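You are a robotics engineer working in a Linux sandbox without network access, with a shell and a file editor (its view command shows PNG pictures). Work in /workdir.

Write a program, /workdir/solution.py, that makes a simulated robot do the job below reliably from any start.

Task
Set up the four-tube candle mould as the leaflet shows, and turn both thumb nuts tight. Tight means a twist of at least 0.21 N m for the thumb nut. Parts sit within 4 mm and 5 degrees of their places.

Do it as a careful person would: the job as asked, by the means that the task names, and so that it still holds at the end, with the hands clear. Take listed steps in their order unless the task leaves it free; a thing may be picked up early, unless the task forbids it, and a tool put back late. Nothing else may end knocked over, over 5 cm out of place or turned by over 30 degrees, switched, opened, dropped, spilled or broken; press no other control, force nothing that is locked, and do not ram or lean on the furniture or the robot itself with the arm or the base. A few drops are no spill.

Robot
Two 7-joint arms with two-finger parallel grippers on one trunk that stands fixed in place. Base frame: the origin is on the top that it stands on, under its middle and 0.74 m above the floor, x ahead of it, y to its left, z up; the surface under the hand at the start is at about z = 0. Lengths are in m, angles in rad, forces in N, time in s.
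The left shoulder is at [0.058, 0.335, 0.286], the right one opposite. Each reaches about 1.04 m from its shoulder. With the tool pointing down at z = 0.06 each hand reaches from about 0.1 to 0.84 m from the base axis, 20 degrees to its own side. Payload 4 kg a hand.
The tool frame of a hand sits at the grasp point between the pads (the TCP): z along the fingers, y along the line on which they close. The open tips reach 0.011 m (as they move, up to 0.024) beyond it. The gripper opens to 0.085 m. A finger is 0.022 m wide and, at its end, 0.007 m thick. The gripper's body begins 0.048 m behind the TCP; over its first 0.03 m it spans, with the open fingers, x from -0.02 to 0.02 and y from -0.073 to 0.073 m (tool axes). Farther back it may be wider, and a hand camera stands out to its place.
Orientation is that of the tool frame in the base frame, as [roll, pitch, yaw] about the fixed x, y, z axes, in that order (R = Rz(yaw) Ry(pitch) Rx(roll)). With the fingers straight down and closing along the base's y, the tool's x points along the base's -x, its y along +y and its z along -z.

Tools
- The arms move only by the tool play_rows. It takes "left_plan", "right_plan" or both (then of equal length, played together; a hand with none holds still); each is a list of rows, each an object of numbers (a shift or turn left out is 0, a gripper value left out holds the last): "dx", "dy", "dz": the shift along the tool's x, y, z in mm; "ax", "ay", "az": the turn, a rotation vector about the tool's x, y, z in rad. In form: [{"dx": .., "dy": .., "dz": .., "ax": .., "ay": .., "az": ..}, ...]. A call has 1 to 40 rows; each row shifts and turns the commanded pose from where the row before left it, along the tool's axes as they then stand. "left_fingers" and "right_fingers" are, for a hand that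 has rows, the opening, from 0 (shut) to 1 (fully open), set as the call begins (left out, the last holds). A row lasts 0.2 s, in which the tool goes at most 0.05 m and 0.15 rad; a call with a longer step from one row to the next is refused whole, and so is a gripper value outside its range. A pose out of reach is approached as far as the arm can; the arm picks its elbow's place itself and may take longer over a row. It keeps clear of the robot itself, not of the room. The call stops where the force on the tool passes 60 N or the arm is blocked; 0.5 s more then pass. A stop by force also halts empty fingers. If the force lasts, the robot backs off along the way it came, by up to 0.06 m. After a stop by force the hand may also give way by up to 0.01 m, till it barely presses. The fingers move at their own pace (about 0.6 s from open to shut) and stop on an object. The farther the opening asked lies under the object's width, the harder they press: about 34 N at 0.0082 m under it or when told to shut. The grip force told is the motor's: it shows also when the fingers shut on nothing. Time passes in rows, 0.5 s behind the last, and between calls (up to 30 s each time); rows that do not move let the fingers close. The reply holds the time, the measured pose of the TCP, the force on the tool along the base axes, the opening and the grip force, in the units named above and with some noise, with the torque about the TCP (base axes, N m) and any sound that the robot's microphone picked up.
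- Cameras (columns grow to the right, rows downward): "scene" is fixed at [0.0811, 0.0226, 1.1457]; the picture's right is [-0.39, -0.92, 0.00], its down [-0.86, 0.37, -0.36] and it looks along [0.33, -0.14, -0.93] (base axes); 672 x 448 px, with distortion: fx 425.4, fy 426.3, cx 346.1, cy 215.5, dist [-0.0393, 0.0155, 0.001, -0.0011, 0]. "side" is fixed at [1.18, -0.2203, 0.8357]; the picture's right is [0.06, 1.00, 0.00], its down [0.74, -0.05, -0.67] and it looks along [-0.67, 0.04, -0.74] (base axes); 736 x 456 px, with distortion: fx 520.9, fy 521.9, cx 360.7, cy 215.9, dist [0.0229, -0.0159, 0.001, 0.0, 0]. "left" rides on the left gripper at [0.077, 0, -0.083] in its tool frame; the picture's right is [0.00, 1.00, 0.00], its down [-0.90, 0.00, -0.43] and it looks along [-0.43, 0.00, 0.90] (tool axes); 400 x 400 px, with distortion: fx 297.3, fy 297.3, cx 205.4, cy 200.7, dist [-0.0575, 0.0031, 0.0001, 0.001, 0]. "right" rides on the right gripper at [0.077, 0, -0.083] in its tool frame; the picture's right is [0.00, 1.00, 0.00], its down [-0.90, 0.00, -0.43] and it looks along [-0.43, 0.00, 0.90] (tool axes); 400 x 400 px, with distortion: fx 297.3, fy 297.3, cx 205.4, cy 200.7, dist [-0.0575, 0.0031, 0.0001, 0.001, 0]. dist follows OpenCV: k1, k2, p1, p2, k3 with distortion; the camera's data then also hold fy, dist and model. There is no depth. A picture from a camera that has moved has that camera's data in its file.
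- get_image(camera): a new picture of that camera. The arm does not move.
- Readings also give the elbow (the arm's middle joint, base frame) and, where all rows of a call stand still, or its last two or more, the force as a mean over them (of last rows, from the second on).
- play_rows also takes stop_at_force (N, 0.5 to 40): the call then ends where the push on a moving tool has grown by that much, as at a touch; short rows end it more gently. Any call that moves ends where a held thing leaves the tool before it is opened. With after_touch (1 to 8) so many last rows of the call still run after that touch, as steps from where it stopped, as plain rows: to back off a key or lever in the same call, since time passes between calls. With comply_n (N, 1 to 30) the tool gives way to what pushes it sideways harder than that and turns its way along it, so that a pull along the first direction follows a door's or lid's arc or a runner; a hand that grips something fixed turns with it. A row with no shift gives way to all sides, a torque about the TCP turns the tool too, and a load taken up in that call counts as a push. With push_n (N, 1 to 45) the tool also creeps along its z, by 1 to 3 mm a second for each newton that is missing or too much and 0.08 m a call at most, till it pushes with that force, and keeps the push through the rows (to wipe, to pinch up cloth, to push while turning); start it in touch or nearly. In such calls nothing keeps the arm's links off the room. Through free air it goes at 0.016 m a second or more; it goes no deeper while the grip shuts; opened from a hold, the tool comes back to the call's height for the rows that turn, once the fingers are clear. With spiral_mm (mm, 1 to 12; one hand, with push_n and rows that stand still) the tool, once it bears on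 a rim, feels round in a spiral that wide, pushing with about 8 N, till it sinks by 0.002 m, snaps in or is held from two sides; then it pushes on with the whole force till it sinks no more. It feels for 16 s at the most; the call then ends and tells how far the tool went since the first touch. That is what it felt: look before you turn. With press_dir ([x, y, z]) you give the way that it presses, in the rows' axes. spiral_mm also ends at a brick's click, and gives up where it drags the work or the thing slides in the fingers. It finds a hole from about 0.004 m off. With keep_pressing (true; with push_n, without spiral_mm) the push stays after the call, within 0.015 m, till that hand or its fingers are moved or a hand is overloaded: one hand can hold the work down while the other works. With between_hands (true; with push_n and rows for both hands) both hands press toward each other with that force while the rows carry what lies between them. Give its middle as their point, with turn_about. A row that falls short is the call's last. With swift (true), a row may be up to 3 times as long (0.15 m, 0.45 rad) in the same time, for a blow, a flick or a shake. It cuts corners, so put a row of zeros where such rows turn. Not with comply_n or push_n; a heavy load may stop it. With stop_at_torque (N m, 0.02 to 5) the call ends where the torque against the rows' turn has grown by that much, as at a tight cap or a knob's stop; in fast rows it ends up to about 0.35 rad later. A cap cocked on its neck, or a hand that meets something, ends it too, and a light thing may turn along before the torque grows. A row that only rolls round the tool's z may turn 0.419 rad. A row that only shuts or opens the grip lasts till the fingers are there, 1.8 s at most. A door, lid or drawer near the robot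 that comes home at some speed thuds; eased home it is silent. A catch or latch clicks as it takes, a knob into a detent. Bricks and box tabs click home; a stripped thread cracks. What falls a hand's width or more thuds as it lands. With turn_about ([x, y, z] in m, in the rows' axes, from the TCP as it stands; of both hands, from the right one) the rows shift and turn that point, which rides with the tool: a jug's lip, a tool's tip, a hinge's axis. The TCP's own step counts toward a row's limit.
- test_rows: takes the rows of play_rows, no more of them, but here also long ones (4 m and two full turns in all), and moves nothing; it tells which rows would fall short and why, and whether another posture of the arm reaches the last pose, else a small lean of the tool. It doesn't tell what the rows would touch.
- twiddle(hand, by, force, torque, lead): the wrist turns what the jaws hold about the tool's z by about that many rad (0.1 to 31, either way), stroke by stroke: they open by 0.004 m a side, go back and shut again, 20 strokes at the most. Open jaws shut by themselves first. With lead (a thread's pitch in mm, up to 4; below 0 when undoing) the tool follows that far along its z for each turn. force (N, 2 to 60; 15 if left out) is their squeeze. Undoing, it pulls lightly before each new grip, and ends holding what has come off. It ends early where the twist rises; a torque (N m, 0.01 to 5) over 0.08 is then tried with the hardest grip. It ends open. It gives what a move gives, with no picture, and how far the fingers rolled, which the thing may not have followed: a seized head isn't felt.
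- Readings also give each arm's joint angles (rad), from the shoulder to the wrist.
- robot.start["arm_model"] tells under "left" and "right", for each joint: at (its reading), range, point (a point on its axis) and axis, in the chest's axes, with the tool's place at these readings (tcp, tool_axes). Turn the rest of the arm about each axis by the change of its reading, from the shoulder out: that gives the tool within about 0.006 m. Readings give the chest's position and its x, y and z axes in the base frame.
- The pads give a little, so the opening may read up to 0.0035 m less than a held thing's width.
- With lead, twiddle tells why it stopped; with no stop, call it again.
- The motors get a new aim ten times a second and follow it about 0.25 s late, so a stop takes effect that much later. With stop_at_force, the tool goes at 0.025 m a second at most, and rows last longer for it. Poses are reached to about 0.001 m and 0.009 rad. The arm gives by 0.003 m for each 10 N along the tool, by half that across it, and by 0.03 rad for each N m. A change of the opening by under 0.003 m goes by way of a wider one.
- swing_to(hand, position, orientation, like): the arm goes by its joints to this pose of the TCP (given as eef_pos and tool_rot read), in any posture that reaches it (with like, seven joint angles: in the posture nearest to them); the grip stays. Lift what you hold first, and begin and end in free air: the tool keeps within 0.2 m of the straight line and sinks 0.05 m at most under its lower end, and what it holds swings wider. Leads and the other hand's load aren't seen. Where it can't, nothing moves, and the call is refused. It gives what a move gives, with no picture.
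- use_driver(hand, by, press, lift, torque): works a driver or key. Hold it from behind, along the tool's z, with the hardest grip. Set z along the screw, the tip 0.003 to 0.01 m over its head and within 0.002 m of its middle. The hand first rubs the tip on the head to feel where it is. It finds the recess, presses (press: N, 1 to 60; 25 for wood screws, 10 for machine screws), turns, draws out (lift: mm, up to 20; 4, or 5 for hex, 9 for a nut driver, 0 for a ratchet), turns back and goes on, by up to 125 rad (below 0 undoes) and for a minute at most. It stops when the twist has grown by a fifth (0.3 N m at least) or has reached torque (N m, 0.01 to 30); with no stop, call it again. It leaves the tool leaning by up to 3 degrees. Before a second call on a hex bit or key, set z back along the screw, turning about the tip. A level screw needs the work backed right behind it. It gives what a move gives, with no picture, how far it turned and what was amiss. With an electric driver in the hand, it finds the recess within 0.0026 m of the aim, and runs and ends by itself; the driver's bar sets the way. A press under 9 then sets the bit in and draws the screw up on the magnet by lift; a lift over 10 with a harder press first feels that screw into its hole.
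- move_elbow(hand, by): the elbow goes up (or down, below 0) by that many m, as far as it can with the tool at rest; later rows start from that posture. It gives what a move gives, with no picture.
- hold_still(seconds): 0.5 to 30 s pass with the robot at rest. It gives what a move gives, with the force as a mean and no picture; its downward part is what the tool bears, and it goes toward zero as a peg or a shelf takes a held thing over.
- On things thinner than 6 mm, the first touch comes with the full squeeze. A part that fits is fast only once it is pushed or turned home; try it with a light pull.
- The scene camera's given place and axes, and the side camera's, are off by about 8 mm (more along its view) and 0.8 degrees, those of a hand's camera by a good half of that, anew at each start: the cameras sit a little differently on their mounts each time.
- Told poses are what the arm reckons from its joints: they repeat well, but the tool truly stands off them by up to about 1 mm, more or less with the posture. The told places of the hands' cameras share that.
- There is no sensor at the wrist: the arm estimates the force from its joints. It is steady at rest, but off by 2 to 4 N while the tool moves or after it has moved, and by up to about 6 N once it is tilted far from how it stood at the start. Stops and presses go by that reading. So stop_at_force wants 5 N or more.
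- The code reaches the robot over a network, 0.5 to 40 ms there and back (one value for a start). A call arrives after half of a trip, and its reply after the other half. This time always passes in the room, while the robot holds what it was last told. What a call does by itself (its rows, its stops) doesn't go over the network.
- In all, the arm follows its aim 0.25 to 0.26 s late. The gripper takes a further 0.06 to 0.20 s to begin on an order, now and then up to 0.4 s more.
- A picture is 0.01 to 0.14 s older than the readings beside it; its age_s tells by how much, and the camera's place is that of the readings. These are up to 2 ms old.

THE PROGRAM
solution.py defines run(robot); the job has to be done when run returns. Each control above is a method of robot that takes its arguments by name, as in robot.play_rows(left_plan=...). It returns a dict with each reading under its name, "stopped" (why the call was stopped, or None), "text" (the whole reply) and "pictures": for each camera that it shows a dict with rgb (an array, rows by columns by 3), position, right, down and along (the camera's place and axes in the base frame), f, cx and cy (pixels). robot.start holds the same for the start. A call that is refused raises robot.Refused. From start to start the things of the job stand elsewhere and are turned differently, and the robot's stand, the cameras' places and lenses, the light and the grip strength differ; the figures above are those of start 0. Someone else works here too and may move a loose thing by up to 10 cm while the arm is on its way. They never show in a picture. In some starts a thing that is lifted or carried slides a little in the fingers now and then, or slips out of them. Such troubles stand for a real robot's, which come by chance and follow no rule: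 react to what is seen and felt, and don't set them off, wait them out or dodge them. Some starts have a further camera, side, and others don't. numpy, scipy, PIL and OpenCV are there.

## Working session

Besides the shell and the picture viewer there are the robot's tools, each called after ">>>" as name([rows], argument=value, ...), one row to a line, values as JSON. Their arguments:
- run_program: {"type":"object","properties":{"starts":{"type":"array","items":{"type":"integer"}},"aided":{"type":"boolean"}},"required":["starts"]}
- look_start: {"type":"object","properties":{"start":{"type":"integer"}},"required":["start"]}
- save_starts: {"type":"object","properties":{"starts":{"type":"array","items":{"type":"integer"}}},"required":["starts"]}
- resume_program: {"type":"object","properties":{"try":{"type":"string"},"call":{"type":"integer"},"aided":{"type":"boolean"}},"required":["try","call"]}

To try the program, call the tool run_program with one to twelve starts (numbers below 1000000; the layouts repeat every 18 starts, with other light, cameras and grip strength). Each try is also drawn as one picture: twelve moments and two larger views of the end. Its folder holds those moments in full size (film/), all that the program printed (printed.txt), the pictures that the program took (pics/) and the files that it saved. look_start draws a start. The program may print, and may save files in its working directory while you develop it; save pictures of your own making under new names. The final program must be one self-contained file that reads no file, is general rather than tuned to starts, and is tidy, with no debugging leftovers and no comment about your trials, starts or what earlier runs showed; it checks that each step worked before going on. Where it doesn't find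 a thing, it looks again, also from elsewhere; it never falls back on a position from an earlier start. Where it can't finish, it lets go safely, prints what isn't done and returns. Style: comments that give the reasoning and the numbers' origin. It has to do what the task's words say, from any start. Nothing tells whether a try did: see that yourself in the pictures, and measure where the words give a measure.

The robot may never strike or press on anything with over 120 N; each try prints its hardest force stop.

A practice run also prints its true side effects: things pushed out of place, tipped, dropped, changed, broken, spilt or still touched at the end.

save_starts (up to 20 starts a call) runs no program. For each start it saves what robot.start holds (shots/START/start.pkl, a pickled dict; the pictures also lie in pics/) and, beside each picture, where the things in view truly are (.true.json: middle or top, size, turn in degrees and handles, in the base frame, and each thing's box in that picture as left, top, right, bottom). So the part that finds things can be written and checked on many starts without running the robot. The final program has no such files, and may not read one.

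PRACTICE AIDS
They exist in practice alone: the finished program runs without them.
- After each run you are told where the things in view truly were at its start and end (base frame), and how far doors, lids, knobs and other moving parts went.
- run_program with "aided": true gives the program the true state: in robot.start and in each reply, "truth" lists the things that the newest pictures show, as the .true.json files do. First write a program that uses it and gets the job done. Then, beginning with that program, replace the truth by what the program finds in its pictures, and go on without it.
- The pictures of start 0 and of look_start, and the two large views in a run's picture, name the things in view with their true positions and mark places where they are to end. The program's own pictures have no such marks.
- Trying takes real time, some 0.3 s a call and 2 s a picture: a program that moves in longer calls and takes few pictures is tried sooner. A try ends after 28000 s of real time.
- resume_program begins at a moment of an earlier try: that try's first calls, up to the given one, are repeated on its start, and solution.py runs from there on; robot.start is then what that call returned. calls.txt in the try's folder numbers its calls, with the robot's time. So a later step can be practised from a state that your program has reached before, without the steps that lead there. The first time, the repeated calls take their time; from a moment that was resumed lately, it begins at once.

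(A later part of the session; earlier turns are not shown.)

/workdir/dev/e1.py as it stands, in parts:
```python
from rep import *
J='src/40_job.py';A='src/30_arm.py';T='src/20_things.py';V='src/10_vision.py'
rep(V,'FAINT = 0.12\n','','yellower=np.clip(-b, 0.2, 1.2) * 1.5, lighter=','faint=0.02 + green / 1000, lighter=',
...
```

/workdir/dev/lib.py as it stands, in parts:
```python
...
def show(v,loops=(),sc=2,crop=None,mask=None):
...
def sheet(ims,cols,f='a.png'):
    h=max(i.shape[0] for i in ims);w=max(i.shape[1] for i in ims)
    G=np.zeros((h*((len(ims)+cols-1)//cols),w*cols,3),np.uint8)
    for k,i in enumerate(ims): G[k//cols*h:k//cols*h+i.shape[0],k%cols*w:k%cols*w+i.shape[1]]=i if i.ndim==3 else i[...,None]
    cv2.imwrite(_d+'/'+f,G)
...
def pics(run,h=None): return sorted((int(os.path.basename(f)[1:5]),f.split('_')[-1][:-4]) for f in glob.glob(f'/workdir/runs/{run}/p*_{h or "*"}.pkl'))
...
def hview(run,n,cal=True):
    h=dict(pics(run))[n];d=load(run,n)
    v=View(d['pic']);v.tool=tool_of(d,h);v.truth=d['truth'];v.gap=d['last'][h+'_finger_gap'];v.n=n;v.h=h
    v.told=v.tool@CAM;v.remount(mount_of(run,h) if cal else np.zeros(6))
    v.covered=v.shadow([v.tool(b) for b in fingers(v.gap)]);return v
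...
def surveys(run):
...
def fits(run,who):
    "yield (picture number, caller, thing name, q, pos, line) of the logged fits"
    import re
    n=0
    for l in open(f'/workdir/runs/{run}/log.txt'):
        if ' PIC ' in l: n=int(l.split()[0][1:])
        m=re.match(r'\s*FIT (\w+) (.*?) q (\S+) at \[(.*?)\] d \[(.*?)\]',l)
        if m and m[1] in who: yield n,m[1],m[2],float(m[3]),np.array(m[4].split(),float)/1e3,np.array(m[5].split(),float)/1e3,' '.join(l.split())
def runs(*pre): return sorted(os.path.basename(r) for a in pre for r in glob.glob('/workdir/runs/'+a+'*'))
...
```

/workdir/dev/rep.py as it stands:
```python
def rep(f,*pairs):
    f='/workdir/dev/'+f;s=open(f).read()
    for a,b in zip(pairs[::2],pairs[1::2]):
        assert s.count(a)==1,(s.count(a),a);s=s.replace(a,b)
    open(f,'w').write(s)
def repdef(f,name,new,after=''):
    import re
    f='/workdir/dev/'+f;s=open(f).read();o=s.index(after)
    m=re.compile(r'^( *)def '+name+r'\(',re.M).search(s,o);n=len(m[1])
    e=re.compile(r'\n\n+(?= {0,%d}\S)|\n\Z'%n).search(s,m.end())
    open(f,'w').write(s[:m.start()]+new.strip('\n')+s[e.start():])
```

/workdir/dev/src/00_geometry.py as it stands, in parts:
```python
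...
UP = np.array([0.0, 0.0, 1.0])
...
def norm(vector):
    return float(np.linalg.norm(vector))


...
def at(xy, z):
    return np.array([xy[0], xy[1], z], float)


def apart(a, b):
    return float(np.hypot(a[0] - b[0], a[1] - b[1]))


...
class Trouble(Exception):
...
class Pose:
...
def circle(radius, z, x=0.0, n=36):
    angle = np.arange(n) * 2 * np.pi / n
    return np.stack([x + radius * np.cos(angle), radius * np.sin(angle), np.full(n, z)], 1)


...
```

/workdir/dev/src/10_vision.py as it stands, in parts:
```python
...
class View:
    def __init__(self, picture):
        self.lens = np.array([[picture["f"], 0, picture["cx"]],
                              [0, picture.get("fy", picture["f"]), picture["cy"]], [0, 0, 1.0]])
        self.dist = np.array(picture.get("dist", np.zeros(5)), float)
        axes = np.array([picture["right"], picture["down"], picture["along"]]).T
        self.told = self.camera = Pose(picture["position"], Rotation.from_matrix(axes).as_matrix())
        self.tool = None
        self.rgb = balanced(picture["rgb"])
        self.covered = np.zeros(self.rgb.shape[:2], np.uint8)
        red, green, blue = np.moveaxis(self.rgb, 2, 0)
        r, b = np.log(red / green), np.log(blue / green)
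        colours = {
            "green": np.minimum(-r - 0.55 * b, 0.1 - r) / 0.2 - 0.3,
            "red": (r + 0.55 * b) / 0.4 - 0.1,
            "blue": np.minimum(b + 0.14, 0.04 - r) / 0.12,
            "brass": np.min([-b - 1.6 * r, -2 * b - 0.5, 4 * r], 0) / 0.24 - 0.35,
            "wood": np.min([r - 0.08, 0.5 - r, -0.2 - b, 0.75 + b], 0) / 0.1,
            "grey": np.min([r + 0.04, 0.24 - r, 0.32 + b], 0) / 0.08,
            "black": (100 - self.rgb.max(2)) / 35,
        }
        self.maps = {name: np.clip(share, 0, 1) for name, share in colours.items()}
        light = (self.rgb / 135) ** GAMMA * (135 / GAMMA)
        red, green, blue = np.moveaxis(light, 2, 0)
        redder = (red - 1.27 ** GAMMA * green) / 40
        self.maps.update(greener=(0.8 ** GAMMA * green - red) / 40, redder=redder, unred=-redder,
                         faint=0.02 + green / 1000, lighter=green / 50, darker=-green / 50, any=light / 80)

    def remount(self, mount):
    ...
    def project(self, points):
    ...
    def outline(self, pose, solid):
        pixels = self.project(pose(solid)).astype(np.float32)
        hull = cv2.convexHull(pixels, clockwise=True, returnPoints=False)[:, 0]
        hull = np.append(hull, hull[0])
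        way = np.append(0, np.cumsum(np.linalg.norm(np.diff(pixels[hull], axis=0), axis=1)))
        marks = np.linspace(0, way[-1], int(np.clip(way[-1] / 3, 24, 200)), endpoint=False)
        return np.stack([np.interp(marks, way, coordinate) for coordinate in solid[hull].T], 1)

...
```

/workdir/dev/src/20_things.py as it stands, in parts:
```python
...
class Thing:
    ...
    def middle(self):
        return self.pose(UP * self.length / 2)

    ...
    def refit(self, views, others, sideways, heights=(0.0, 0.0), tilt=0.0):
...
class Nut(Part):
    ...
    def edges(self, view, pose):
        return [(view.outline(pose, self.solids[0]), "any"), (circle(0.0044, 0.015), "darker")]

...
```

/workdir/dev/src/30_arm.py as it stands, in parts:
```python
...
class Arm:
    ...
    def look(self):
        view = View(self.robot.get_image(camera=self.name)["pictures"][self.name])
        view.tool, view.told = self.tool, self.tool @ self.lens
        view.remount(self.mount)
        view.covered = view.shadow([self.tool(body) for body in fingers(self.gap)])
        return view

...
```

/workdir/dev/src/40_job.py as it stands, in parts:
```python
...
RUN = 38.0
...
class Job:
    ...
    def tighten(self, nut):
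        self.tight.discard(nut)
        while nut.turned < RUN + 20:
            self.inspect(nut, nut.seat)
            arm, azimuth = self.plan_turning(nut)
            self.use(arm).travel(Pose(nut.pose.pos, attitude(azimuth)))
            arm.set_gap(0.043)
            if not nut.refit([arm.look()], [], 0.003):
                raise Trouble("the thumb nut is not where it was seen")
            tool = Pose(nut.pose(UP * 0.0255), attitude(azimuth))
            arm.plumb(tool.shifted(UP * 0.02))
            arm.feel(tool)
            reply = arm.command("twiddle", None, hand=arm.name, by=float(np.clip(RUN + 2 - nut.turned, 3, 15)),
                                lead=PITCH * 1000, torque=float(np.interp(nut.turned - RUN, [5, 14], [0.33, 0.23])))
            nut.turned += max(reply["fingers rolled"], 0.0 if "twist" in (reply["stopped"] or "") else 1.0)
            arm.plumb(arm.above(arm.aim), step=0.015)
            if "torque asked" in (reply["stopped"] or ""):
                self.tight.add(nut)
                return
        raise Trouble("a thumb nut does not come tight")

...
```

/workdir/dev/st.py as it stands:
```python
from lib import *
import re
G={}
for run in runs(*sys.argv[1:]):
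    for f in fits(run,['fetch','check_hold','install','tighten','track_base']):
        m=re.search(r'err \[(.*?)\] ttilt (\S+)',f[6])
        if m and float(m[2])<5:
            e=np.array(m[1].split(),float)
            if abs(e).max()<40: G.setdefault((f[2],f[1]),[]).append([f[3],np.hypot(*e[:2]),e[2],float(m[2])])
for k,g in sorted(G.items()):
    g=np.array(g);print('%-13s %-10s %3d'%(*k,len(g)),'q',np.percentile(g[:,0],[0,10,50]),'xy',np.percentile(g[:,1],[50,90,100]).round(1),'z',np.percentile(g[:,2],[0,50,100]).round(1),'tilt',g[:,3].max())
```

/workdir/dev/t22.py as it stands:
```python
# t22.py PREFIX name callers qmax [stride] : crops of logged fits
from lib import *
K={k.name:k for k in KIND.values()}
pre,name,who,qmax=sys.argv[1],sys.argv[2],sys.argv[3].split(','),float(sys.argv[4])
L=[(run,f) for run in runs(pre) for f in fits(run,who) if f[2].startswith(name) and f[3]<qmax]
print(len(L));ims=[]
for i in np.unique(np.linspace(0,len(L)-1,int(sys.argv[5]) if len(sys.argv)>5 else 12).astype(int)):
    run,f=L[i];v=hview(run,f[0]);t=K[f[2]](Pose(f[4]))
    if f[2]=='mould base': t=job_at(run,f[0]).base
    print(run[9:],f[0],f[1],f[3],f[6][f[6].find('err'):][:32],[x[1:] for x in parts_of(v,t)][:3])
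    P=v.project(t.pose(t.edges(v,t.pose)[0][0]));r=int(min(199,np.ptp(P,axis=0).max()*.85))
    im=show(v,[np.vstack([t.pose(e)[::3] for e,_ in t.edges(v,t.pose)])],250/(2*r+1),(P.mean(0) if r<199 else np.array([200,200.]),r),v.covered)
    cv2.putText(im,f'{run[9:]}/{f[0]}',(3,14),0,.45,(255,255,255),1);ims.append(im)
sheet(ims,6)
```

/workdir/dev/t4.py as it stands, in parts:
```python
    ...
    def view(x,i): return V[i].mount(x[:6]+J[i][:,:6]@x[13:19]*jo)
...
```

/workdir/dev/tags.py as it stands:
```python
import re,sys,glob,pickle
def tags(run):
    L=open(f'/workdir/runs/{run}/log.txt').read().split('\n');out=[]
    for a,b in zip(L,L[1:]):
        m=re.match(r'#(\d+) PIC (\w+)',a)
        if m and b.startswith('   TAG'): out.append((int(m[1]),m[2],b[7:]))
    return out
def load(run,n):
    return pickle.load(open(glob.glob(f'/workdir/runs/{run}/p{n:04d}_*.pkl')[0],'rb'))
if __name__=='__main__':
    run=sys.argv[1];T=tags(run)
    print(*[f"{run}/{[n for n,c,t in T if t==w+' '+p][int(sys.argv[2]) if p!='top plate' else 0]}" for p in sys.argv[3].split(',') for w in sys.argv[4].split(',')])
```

```bash
cd /workdir/dev; export OMP_NUM_THREADS=1; python3 st.py 019; grep -h KEYS ../runs/019*/log.txt | head -1; for s in 199 206; do tail -22 ../runs/019_start$s/log.txt | grep -e FIT -e twidd| cut -c1-250 | sed 's/  */ /g'; done; python3 t22.py 019 "thumb nut" tighten 1.0 12
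```

```text
mould base    track_base 243 q [0.89 0.92 0.94] xy [0.7 1.3 1.9] z [0. 0. 0.] tilt 0.0
spacer sleeve fetch       24 q [0.81 0.88 0.96] xy [0.5 0.7 0.7] z [-1.9 -1.2 -0.5] tilt 0.0
thumb nut     fetch       24 q [0.38 0.54 0.77] xy [0.7 1.6 3.5] z [-3.1 -0.6  0.5] tilt 0.0
thumb nut     tighten      8 q [0.12 0.14 0.46] xy [0.9 1.2 1.2] z [-1.1 -0.2  1.8] tilt 0.0
top plate     fetch       14 q [0.83 0.87 0.94] xy [0.6 1.2 1.4] z [-0.6  0.7  1.1] tilt 0.0
tube          fetch       54 q [0.8  0.87 0.94] xy [0.6 1.  1.3] z [-1.  -0.   0.8] tilt 0.0
wick pin      fetch       50 q [0.65 0.83 0.9 ] xy [0.6 1.2 1.7] z [-1.8  1.7  3.1] tilt 0.0
KEYS {'stopped': None, 'clock': 774.0, 'fingers rolled': 14.992, 'strokes': 6}
 FIT tighten thumb nut q 0.86 at [ 494.8 -189.1 149.5] d [0.1 0.6 0. ] tilt 0.0 err [-0.2 0.9 -0. ] ttilt 0.0 z 157 yaw 42
#453 [774] twidd r {'by': 15.0, 'lead': 1.25, 'torque': 0.33} p [ 495. -189.4 171.7] r [ 3.133 0.002 -0.47 ] F [-0.2 0.2 0.4] M [-0.11 -0.02 -0.11] g 44.1 0.1 q [ 0.58 0.51 0.4 1.68 -0.22 1. -0.58] fingers rolled: 14.992 strokes: 6
 FIT track_base mould base q 0.96 at [552.4 -86. 0. ] d [-0.1 0.3 0. ] tilt 0.0 err [0.4 1. 0. ] ttilt 0.0 dyaw -0.17
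 FIT confirm thumb nut q 0.81 at [ 495. -189.5 145.7] d [ 0.1 -0.5 -3.8] tilt 0.0 err [-0. 0.5 -0.8] ttilt 0.0 z 154 yaw -98
 FIT tighten thumb nut q 0.25 at [ 495. -189.5 145.7] d [0. 0. 0.] tilt 0.0 err [-0. 0.5 -0.8] ttilt 0.0 z 154 yaw -98
 FIT tighten thumb nut q 0.75 at [626. -41.8 151.3] d [ 0.3 -0.1 0. ] tilt 0.0 err [0. 1.2 1.8] ttilt 0.0 z 157 yaw -48
#439 [760] twidd r {'by': 15.0, 'lead': 1.25, 'torque': 0.33} p [626.5 -42.8 174. ] r [-3.138 0.01 -0.473] F [-1.1 1.9 -0.2] M [-0.14 -0.12 -0.07] g 44.4 0.0 q [ 0.54 0.9 0.2 0.89 -0.17 1.37 -0.85] fingers rolled: 14.992 strokes: 6
 FIT track_base mould base q 0.97 at [546.5 44.2 0. ] d [ 0.7 -1.1 0. ] tilt 0.0 err [-0.5 0.2 0. ] ttilt 0.0 dyaw -0.53
 FIT confirm thumb nut q 0.85 at [625.8 -42.7 148.1] d [-0.4 0.1 -1.4] tilt 0.0 err [-1.2 0.3 1.6] ttilt 0.0 z 154 yaw 169
 FIT tighten thumb nut q 0.15 at [625.8 -42.7 148.1] d [0. 0. 0.] tilt 0.0 err [-1.2 0.3 1.6] ttilt 0.0 z 154 yaw 169
8
199 450 tighten 0.86 err [-0.2 0.9 -0. ] ttilt 0.0 z  [(42.8, 55.0), (18.8, 36.0)]
199 464 tighten 0.25 err [-0. 0.5 -0.8] ttilt 0.0 z 1 [(43.8, 54.0), (-10.3, 36.0)]
201 734 tighten 0.76 err [-0.4 0.2 -0.7] ttilt 0.0 z  [(38.4, 59.0), (34.2, 36.0)]
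201 748 tighten 0.3 err [-0.7 -0.8 0.5] ttilt 0.0 z  [(35.2, 58.0), (4.8, 36.0)]
205 659 tighten 0.63 err [-0.3 -0.2 -1.1] ttilt 0.0 z [(34.9, 60.0), (14.5, 36.0)]
205 674 tighten 0.12 err [-0.5 -0.6 -0.5] ttilt 0.0 z [(28.1, 60.0), (-4.9, 36.0)]
206 436 tighten 0.75 err [0. 1.2 1.8] ttilt 0.0 z 157 [(42.9, 62.0), (27.9, 36.0)]
206 450 tighten 0.15 err [-1.2 0.3 1.6] ttilt 0.0 z 1 [(42.4, 61.0), (-2.3, 36.0)]
```

View /workdir/dev/a.png

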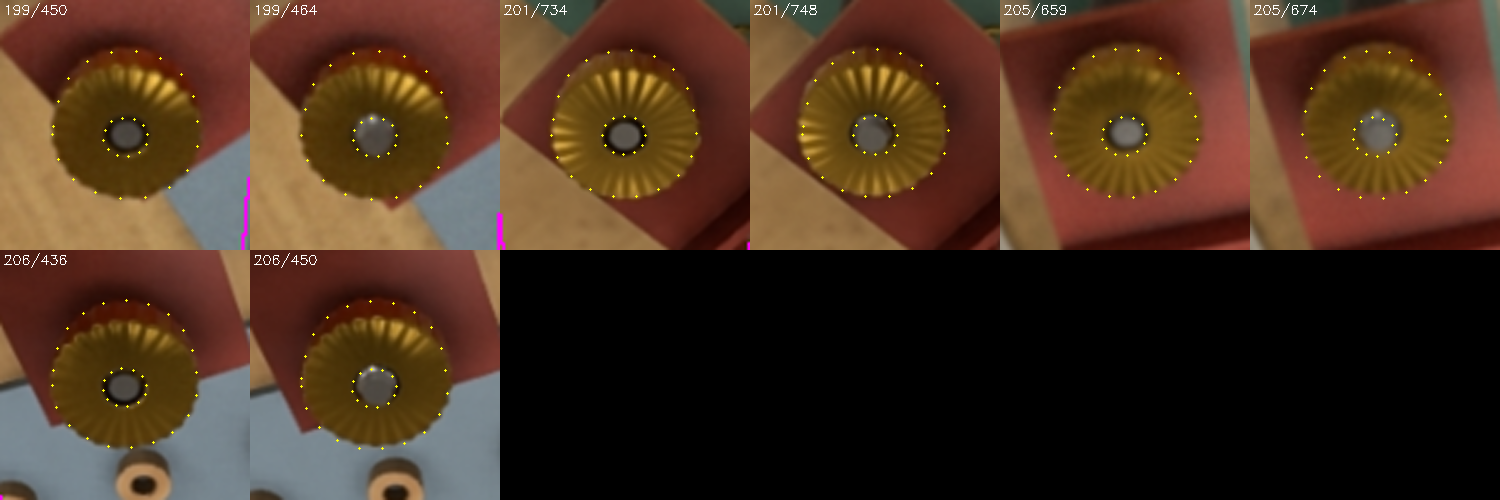

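```bash
cd /workdir/dev; export OMP_NUM_THREADS=1; grep -n -e "FIT confirm thumb" -e TROUBLE ../runs/019_start208/log.txt | sed 's/  */ /g' | tail -n +8 | head -24 | cut -c1-150; grep -B14 -m1 "TROUBLE.*thumb" ../runs/019_start214/log.txt | sed 's/  */ /g' | cut -c1-170; grep PIC ../runs/019_start214/log.txt | tail -42 | cut -d' ' -f1 | tr '\n' ' '; cat pg.py t22.py
```

```text
87: FIT confirm thumb nut q 0.24 at [ 639.8 -223.1 4.5] d [0. 0. 0.] tilt 0.0 err [ 419.8 -531.1 -5. ] ttilt 0.0 z 17 yaw 79
88: FIT confirm thumb nut q 0.25 at [ 732.8 -127.1 4.5] d [0. 0. 0.] tilt 0.0 err [ 512.8 -435.1 -5. ] ttilt 0.0 z 17 yaw 79
647:!! TROUBLE insert the top plate does not go into its place
648:!! TROUBLE install the top plate does not go into its place
674: FIT confirm thumb nut q 0.79 at [155.6 289.9 9.3] d [ 2.2 -2.1 4.8] tilt 0.0 err [-0.4 -1.1 -0.2] ttilt 0.0 z 17 yaw 68
675: FIT confirm thumb nut q 0.89 at [219.4 306.9 9.7] d [-0.1 -0.1 5.2] tilt 0.0 err [-0.6 -1.1 0.2] ttilt 0.0 z 17 yaw 79
676: FIT confirm thumb nut q 0.21 at [168.4 277. 4.5] d [0. 0. 0.] tilt 0.0 err [ 12.4 -14. -5. ] ttilt 0.0 z 17 yaw 68
677: FIT confirm thumb nut q 0.00 at [132.4 293.5 4.5] d [0. 0. 0.] tilt 0.0 err [-23.6 2.5 -5. ] ttilt 0.0 z 17 yaw 68
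678: FIT confirm thumb nut q 0.04 at [204.4 322. 4.5] d [0. 0. 0.] tilt 0.0 err [-15.6 14. -5. ] ttilt 0.0 z 17 yaw 79
679: FIT confirm thumb nut q 0.00 at [144.4 272.5 4.5] d [0. 0. 0.] tilt 0.0 err [-11.6 -18.5 -5. ] ttilt 0.0 z 17 yaw 68
680: FIT confirm thumb nut q 0.04 at [144.4 311.5 4.5] d [0. 0. 0.] tilt 0.0 err [-11.6 20.5 -5. ] ttilt 0.0 z 17 yaw 68
793: FIT confirm thumb nut q 0.14 at [308.1 -36.2 149.5] d [0. 0. 0.] tilt 0.0 err [-0.9 -0.2 0. ] ttilt 0.0 z 157 yaw -139
794:!! TROUBLE inspect the thumb nut does not sit in its place
795:!! TROUBLE install the thumb nut does not sit in its place
807: FIT confirm thumb nut q 0.18 at [308.1 -36.9 149.5] d [0. 0. 0.] tilt 0.0 err [-0.9 -0.9 -0. ] ttilt 0.0 z 157 yaw -139
808: FIT confirm thumb nut q 0.07 at [ 320.1 -108.2 4.5] d [0. 0. 0.] tilt 0.0 err [ 11.1 -72.2 -145. ] ttilt 0.0 z 157 yaw -139
809: FIT confirm thumb nut q 0.15 at [234.6 -36.2 4.5] d [0. 0. 0.] tilt 0.0 err [ -74.4 -0.2 -145. ] ttilt 0.0 z 157 yaw -139
810: FIT confirm thumb nut q 0.04 at [ 200.1 -162.2 4.5] d [0. 0. 0.] tilt 0.0 err [-108.9 -126.2 -145. ] ttilt 0.0 z 157 yaw -139
811: FIT confirm thumb nut q 0.01 at [ 215.1 -147.2 4.5] d [0. 0. 0.] tilt 0.0 err [ -93.9 -111.2 -145. ] ttilt 0.0 z 157 yaw -139
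859: FIT confirm thumb nut q 0.10 at [500.9 100.1 149.5] d [0. 0. 0.] tilt 0.0 err [-1.1 0.1 0. ] ttilt 0.0 z 157 yaw -76
860:!! TROUBLE inspect the thumb nut does not sit in its place
861:!! TROUBLE install the thumb nut does not sit in its place
873: FIT confirm thumb nut q 0.03 at [307.9 -36. 149.5] d [0. 0. 0.] tilt 0.0 err [-1.1 0. 0. ] ttilt 0.0 z 157 yaw -139
874: FIT confirm thumb nut q 0.29 at [500.8 100. 149.5] d [0. 0. 0.] tilt 0.0 err [-1.2 -0. 0. ] ttilt 0.0 z 157 yaw -76
>> fetch right thumb nut 
#355 [584] swing r {} p [461.3 195.8 220.5] r [ 3.141 0.197 -2.751] F [-1.2 -0.3 -0.5] M [-0.12 -0.18 -0.01] g 85.1 0.1 q [ 0.84 0.82 -0.3 0.95 0.35 1.25 2.41]
#356 [586] play_ r {'right_fingers': 0.541, 'n': 3} p [461.4 195.8 220.4] r [ 3.141 0.197 -2.751] F [-1.7 -0.5 -0.6] M [-0.05 -0.25 0.05] g 46.4 0.0
#357 PIC right
 FIT fetch thumb nut q 0.54 at [463.5 197.1 -2.6] d [-0.8 0.4 0. ] tilt 0.0 err [ 0.5 0.1 -3.1] ttilt 0.0 z 8 yaw 121
#358 [588] play_ r {'n': 8} p [460.9 196.4 47.4] r [ 3.141 0.199 -2.751] F [-1.9 0.2 -0.1] M [-0.27 -0.11 0.08] g 46.4 0.2
#359 PIC right
 FIT fetch thumb nut q 0.52 at [466.1 198.6 -2.6] d [2.6 1.5 0. ] tilt 0.0 err [ 3.1 1.6 -3.1] ttilt 0.0 z 8 yaw 121
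#360 [589] play_ r {'n': 2} p [463.5 197.6 47.2] r [ 3.141 0.197 -2.751] F [-2.7 0.1 -0.7] M [-0.24 -0.35 0.01] g 46.4 0.1
#361 [590] play_ r {'stop_at_force': 7, 'n': 5} p [463.4 198.2 24. ] r [ 3.141 0.197 -2.751] F [-1. 1.1 0.9] M [-0.31 0. 0.06] g 46.4 0.0
#362 [592] play_ r {'right_fingers': 0.0, 'n': 3} p [463.6 197.7 26.1] r [ 3.14 0.201 -2.751] F [0. 2.6 1.7] M [-0.34 -0.13 -0.04] g 29.6 23.5
#363 [592] play_ r {'n': 1} p [463.6 197.7 26.1] r [ 3.14 0.201 -2.751] F [-0.2 2.5 1.7] M [-0.32 -0.15 -0.05] g 29.6 24.0
#364 [595] play_ r {'n': 5} p [463.5 197.9 48.9] r [ 3.142 0.199 -2.751] F [ 0. 0.5 -1.6] M [-0.13 0.11 -0.01] g 29.6 23.6
#365 [597] play_ r {'n': 8} p [463.8 198.1 204.5] r [ 3.138 0.206 -2.751] F [-1.4 1.1 -0.4] M [-0.15 -0.07 -0.14] g 0.0 19.4 stopped in row 8 (right hand): the held thing
!! TROUBLE fetch the thumb nut is not between the fingers
#420 #422 #425 #427 #433 #435 #437 #439 #441 #443 #446 #448 #454 #456 #458 #460 #462 #464 #467 #469 #475 #477 #479 #481 #483 #485 #488 #490 #496 #498 #500 #502 #504 #506 #509 #511 #517 #519 #521 #523 #525 #527 import sys,cv2,numpy as np,glob,pickle
# usage: pg.py run cols scale callnumbers...   (n or n:x0,y0,x1,y1)
run,cols,sc=sys.argv[1],int(sys.argv[2]),float(sys.argv[3])
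ims=[]
for a in sys.argv[4:]:
    r=run
    if '/' in a: r,a=a.split('/')
    n,*c=a.split(':');f=glob.glob(f'/workdir/runs/{r}/p{int(n):04d}_*.pkl')[0]
    im=pickle.load(open(f,'rb'))['pic']['rgb'][...,::-1];s=sc
    if c: x0,y0,x1,y1=map(int,c[0].split(','));im=im[y0:y1,x0:x1];s=sc*400/max(im.shape[:2])
    im=cv2.resize(im,None,fx=s,fy=s,interpolation=cv2.INTER_CUBIC if s>1 else cv2.INTER_AREA)
    cv2.putText(im,n,(4,16),0,0.55,(0,255,255),1); ims.append(im)
h=max(i.shape[0] for i in ims);w=max(i.shape[1] for i in ims)
G=np.zeros((h*((len(ims)+cols-1)//cols),w*cols,3),np.uint8)
for k,i in enumerate(ims): G[k//cols*h:k//cols*h+i.shape[0],k%cols*w:k%cols*w+i.shape[1]]=i
cv2.imwrite('/workdir/dev/a.png',G)
# t22.py PREFIX name callers qmax [stride] : crops of logged fits
from lib import *
K={k.name:k for k in KIND.values()}
pre,name,who,qmax=sys.argv[1],sys.argv[2],sys.argv[3].split(','),float(sys.argv[4])
L=[(run,f) for run in runs(pre) for f in fits(run,who) if f[2].startswith(name) and f[3]<qmax]
print(len(L));ims=[]
for i in np.unique(np.linspace(0,len(L)-1,int(sys.argv[5]) if len(sys.argv)>5 else 12).astype(int)):
    run,f=L[i];v=hview(run,f[0]);t=K[f[2]](Pose(f[4]))
    if f[2]=='mould base': t=job_at(run,f[0]).base
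    print(run[9:],f[0],f[1],f[3],f[6][f[6].find('err'):][:32],[x[1:] for x in parts_of(v,t)][:3])
    P=v.project(t.pose(t.edges(v,t.pose)[0][0]));r=int(min(199,np.ptp(P,axis=0).max()*.85))
    im=show(v,[np.vstack([t.pose(e)[::3] for e,_ in t.edges(v,t.pose)])],250/(2*r+1),(P.mean(0) if r<199 else np.array([200,200.]),r),v.covered)
    cv2.putText(im,f'{run[9:]}/{f[0]}',(3,14),0,.45,(255,255,255),1);ims.append(im)
sheet(ims,6)
```

```bash
cd /workdir/dev; export OMP_NUM_THREADS=1; cat > cr.py <<'E'
# cr.py cols size  RUN:x,y,z,radius:n,n,n ... : crops around a place
from lib import *
ims=[];S=int(sys.argv[2])
for a in sys.argv[3:]:
    run,p,N=a.split(':');*p,R=map(float,p.split(','));run=run.replace('_','_start')
    for n in map(int,N.split(',')):
        v=hview(run,n);r=int(R*297/norm(v.camera.pos-p));im=show(v,[],S/(2*r+1),(v.project(p),r))
        cv2.putText(im,f'{run[9:]}/{n}',(3,14),0,.45,(255,255,255),1);ims.append(im)
sheet(ims,int(sys.argv[1]))
E
sed -n '780,860p' ../runs/019_start208/log.txt | grep PIC | tr '\n' ' '; python3 -c "
from lib import *
print(surveys('019_start214')[-8:-5],surveys('019_start208')[3:6])"
```

```text
#481 PIC right #483 PIC right #485 PIC right #488 PIC right #490 PIC right #492 PIC right #495 PIC right #497 PIC right #504 PIC right #508 PIC right #511 PIC right #518 PIC right #520 PIC right #522 PIC right [(array([0.44, 0.23, 0.01]), [454, 456, 458]), (array([ 0.52, -0.03,  0.  ]), [460, 462, 464]), (array([0.44, 0.23, 0.01]), [475, 477, 479])] [(array([ 0.31, -0.04,  0.16]), [488, 490, 492]), (array([0.5 , 0.1 , 0.16]), [525, 527, 529]), (array([0.25, 0.22, 0.01]), [534, 536, 538])]
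```

```bash
cd /workdir/dev; export OMP_NUM_THREADS=1; python3 cr.py 7 200 019_208:.309,-.036,.157,.03:481,483,485 019_208:.502,.1,.157,.03:518,520,522 019_208:.309,-.036,.157,.03:522 019_214:.463,.197,.01,.03:357,359 019_214:.436,.229,.014,.03:454,456,458,467,469
```

```text
(no output)
```

View /workdir/dev/a.png

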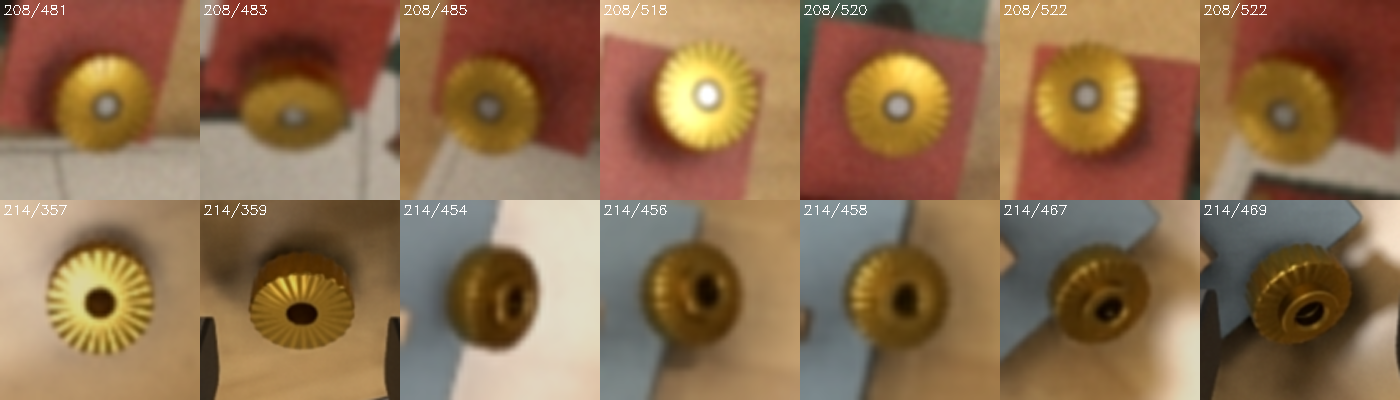

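```bash
cd /workdir/dev; export OMP_NUM_THREADS=1; cat > e2.py <<'E'
from rep import *
rep('src/10_vision.py','unred=-redder,\n','unred=-redder,\n                         unyellow=(1.5 * blue - green) / 40,\n')
rep('src/20_things.py','''        return [(view.outline(pose, self.solids[0]), "any"), (circle(0.0044, 0.015), "darker")]''',
'''        bore = [] if self.turned else [(circle(0.0044, 0.015), "unyellow")]
        return [(view.outline(pose, self.solids[0]), "any")] + bore''')
rep('src/40_job.py','''            if not nut.refit([arm.look()], [], 0.003):
                raise Trouble("the thumb nut is not where it was seen")
''','''            nut.refit([arm.look()], [], 0.002)
''')
E
python3 e2.py; cat t23.py; cat st.py; cat > t25.py <<'E'
# refit logged nut fits from the true place + noise
from lib import *
G={};rs=np.random.RandomState(0)
for run in runs(*sys.argv[1:]):
    for n,who,name,q,pos,d,l in fits(run,('fetch','refit_held','confirm','tighten')):
        if name!='thumb nut' or (who=='confirm' and pos[2]<.1): continue
        V=[hview(run,k) for k in ([n] if who!='confirm' else [k for k,_ in pics(run) if k<=n][-3:])]
        T=[t for t in V[-1].truth if t['name']==name and apart(t['centre'],pos)<.01 and t['tilt']<5]
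        if not T: continue
        t=Nut(Pose(np.array(T[0]['centre'])-UP*.0075+at(rs.randn(2)*.001,0)));t.turned=.1<T[0]['centre'][2]<.1555
        t.refit(V,[],.004,(-.009,.009) if len(V)>1 else (0,0));e=(t.middle()-T[0]['centre'])*1e3
        G.setdefault(who,[]).append([t.score,norm(e[:2]),e[2]])
for k,g in G.items(): print(k,len(g),*np.percentile(g,[0,10,50,90,100],axis=0).T)
E
python3 t25.py 019
```

```text
# replay single-view fits from the (rounded) truth as prior
from lib import *
import re
K={k.name:k for k in KIND.values()}
def cases(pre,name,who):
    for run in runs(*pre):
        for f in fits(run,who):
            m=re.search(r'err \[(.*?)\] ttilt (\S+)',f[6])
            if f[2].startswith(name) and m and float(m[2])<2.5:
                e=np.array(m[1].split(),float)/1e3
                if abs(e).max()<.04: yield run,f,f[4]-e
def bench(C,label=''):
    G={};out=[];rng=np.random.default_rng(0)
    for run,f,p in C:
        v=hview(run,f[0])
        t=K[f[2]](Pose(p))
        if f[1]=='check_hold': t.pose=t.pose.shifted(UP*rng.uniform(0,t.slide*.7)*(rng.random()<.5)-v.tool.rot[:,1]*v.tool.inverse()(t.pose(UP*t.grip))[1]);t.refit_held(v)
        else: t.refit([v],[],.005 if f[1]=='fetch' else .003)
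        e=(t.pose.pos-p)*1e3;G.setdefault((f[2],f[1]),[]).append([t.score,np.hypot(*e[:2]),e[2]]);out.append((t.score,norm(e),run,f[0],t))
    for k,g in sorted(G.items()):
        g=np.array(g);print(label,'%-13s %-10s %3d'%(*k,len(g)),'q',np.percentile(g[:,0],[0,10,50]),'xy',np.percentile(g[:,1],[50,90,100]).round(1),'z',np.percentile(g[:,2],[0,10,50,90,100]).round(1))
    return out
def draw(out,n=12):
    ims=[]
    for q,e,run,k,t in out[:n]:
        v=hview(run,k)
        P=v.project(t.pose(t.edges(v,t.pose)[0][0]));r=int(min(199,np.ptp(P,axis=0).max()*.8))
        im=show(v,[np.vstack([t.pose(e)[::2] for e,_ in t.edges(v,t.pose)])],250/(2*r+1),(P.mean(0),r),v.covered)
        cv2.putText(im,f'{run[9:]}/{k} q{q:.2f} e{e:.1f}',(3,14),0,.45,(255,255,255),1);ims.append(im)
    sheet(ims,6)
if __name__=='__main__':
    o=bench(cases(sys.argv[1:],('thumb','wick','tube','spacer','top'),['fetch','check_hold','tighten']))
    draw(sorted([x for x in o if x[0]>.25 or type(x[4]) not in (Nut,Pin)],key=lambda x:x[0])[:18:3]+sorted(o,key=lambda x:-x[1])[:6])
from lib import *
import re
G={}
for run in runs(*sys.argv[1:]):
    for f in fits(run,['fetch','check_hold','install','tighten','track_base']):
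        m=re.search(r'err \[(.*?)\] ttilt (\S+)',f[6])
        if m and float(m[2])<5:
            e=np.array(m[1].split(),float)
            if abs(e).max()<40: G.setdefault((f[2],f[1]),[]).append([f[3],np.hypot(*e[:2]),e[2],float(m[2])])
for k,g in sorted(G.items()):
    g=np.array(g);print('%-13s %-10s %3d'%(*k,len(g)),'q',np.percentile(g[:,0],[0,10,50]),'xy',np.percentile(g[:,1],[50,90,100]).round(1),'z',np.percentile(g[:,2],[0,50,100]).round(1),'tilt',g[:,3].max())
fetch 24 [0.51 0.65 0.77 0.87 0.9 ] [0.22 0.56 0.95 1.6  1.77] [-0. -0. -0.  0.  0.]
refit_held 60 [0.61 0.71 0.79 0.89 0.91] [0.11 0.32 0.98 1.55 2.07] [-0. -0. -0.  0.  0.]
confirm 26 [0.35 0.57 0.75 0.83 0.88] [0.34 0.52 0.97 1.26 1.65] [-1.39 -0.38  0.26  4.01  6.22]
tighten 8 [0.62 0.68 0.75 0.84 0.85] [0.32 0.34 0.96 1.27 1.33] [0. 0. 0. 0. 0.]
```

```bash
cd /workdir/dev; export OMP_NUM_THREADS=1; sed 's/^G={};/Nut.edges=lambda s,v,p:[(circle(.0146,.015,n=48),"any")]+([] if s.turned else [(circle(0.0044, 0.015,n=24), "unyellow")])\nG={};/' t25.py > t25b.py; python3 t25b.py 019
```

```text
fetch 24 [0.3  0.49 0.67 0.85 0.89] [0.17 0.44 1.12 1.73 2.05] [-0. -0.  0.  0.  0.]
refit_held 60 [0.56 0.59 0.68 0.81 0.84] [0.15 0.41 0.93 1.78 2.17] [-0. -0.  0.  0.  0.]
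confirm 26 [0.5  0.57 0.82 0.85 0.88] [0.41 0.53 0.98 1.41 1.54] [-1.48 -1.19 -0.52  0.22  0.77]
tighten 8 [0.43 0.5  0.67 0.74 0.76] [0.22 0.32 0.92 1.34 1.37] [0. 0. 0. 0. 0.]
```

```bash
cd /workdir/dev; export OMP_NUM_THREADS=1; sed 's/^G={};/Nut.edges=lambda s,v,p:[(v.outline(p,s.solids[0]),"any"),(circle(.0146,.015,n=48),"any")]+([] if s.turned else [(circle(0.0044, 0.015,n=24), "unyellow")])\nG={};/' t25.py > t25b.py; python3 t25b.py 019;  sed 's/^G={};/Nut.edges=lambda s,v,p:[(v.outline(p,s.solids[0]) if norm(v.camera.pos-p.pos)<.2 else circle(.0146,.015,n=48),"any")]+([] if s.turned else [(circle(0.0044, 0.015,n=24), "unyellow")])\nG={};/' t25.py > t25b.py; python3 t25b.py 019
```

```text
fetch 24 [0.39 0.54 0.7  0.83 0.87] [0.26 0.45 0.99 1.65 1.94] [-0. -0. -0.  0.  0.]
refit_held 60 [0.59 0.67 0.73 0.84 0.85] [0.12 0.37 0.98 1.49 2.03] [-0. -0. -0.  0.  0.]
confirm 26 [0.39 0.58 0.75 0.82 0.86] [0.44 0.51 0.99 1.4  1.63] [-1.19 -0.91 -0.11  1.09  1.37]
tighten 8 [0.54 0.59 0.7  0.78 0.8 ] [0.3  0.34 1.   1.29 1.31] [0. 0. 0. 0. 0.]
fetch 24 [0.3  0.53 0.75 0.85 0.89] [0.17 0.47 1.1  1.71 2.64] [-0. -0. -0.  0.  0.]
refit_held 60 [0.61 0.71 0.8  0.89 0.91] [0.12 0.36 0.93 1.46 2.05] [-0. -0. -0.  0.  0.]
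confirm 26 [0.5  0.57 0.82 0.85 0.88] [0.41 0.53 0.98 1.41 1.54] [-1.48 -1.19 -0.52  0.22  0.77]
tighten 8 [0.62 0.67 0.74 0.84 0.85] [0.33 0.35 0.96 1.27 1.31] [0. 0. 0. 0. 0.]
```

```bash
cd /workdir/dev; export OMP_NUM_THREADS=1; python3 - <<'E'
from rep import *
rep('src/10_vision.py','unyellow=(1.5 * blue - green) / 40,','unyellow=(1.5 * blue - green) / 40, brassier=-b - 1.6 * r,')
E
t(){ sed "s/^G={};/Nut.edges=lambda s,v,p:[$1]+([] if s.turned else [(circle(0.0044, 0.015,n=24), 'unyellow')])\nG={};/" t25.py > t25$2.py; python3 t25$2.py 019 > /tmp/$2.txt; }
t "(circle(.0146,.015,n=48),'brassier')" b & t "(v.outline(p,s.solids[0]),'brassier')" c; wait; cat /tmp/b.txt /tmp/c.txt
```

```text
fetch 24 [0.42 0.47 0.6  0.71 0.76] [0.48 0.66 1.33 2.25 2.76] [-0. -0.  0.  0.  0.]
refit_held 60 [0.13 0.25 0.48 0.63 0.67] [0.11 0.36 1.01 1.8  2.47] [-0. -0.  0.  0.  0.]
confirm 26 [0.46 0.54 0.72 0.84 0.87] [0.42 0.48 1.03 1.45 2.11] [-4.83 -4.44 -3.76 -3.05 -1.94]
tighten 8 [0.81 0.85 0.88 0.91 0.92] [0.16 0.17 2.14 2.63 2.66] [-0. -0.  0.  0.  0.]
fetch 24 [0.67 0.73 0.82 0.87 0.9 ] [0.08 0.19 0.94 1.64 1.71] [-0. -0. -0.  0.  0.]
refit_held 60 [0.11 0.28 0.59 0.79 0.89] [0.1  0.37 0.87 1.68 1.91] [-0. -0. -0.  0.  0.]
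confirm 26 [0.72 0.78 0.87 0.93 0.94] [0.38 0.63 0.98 1.47 1.81] [-1.56 -0.76  0.1   1.09  1.22]
tighten 8 [0.8  0.83 0.9  0.94 0.96] [0.15 0.29 0.89 1.8  1.8 ] [-0. -0.  0.  0.  0.]
```

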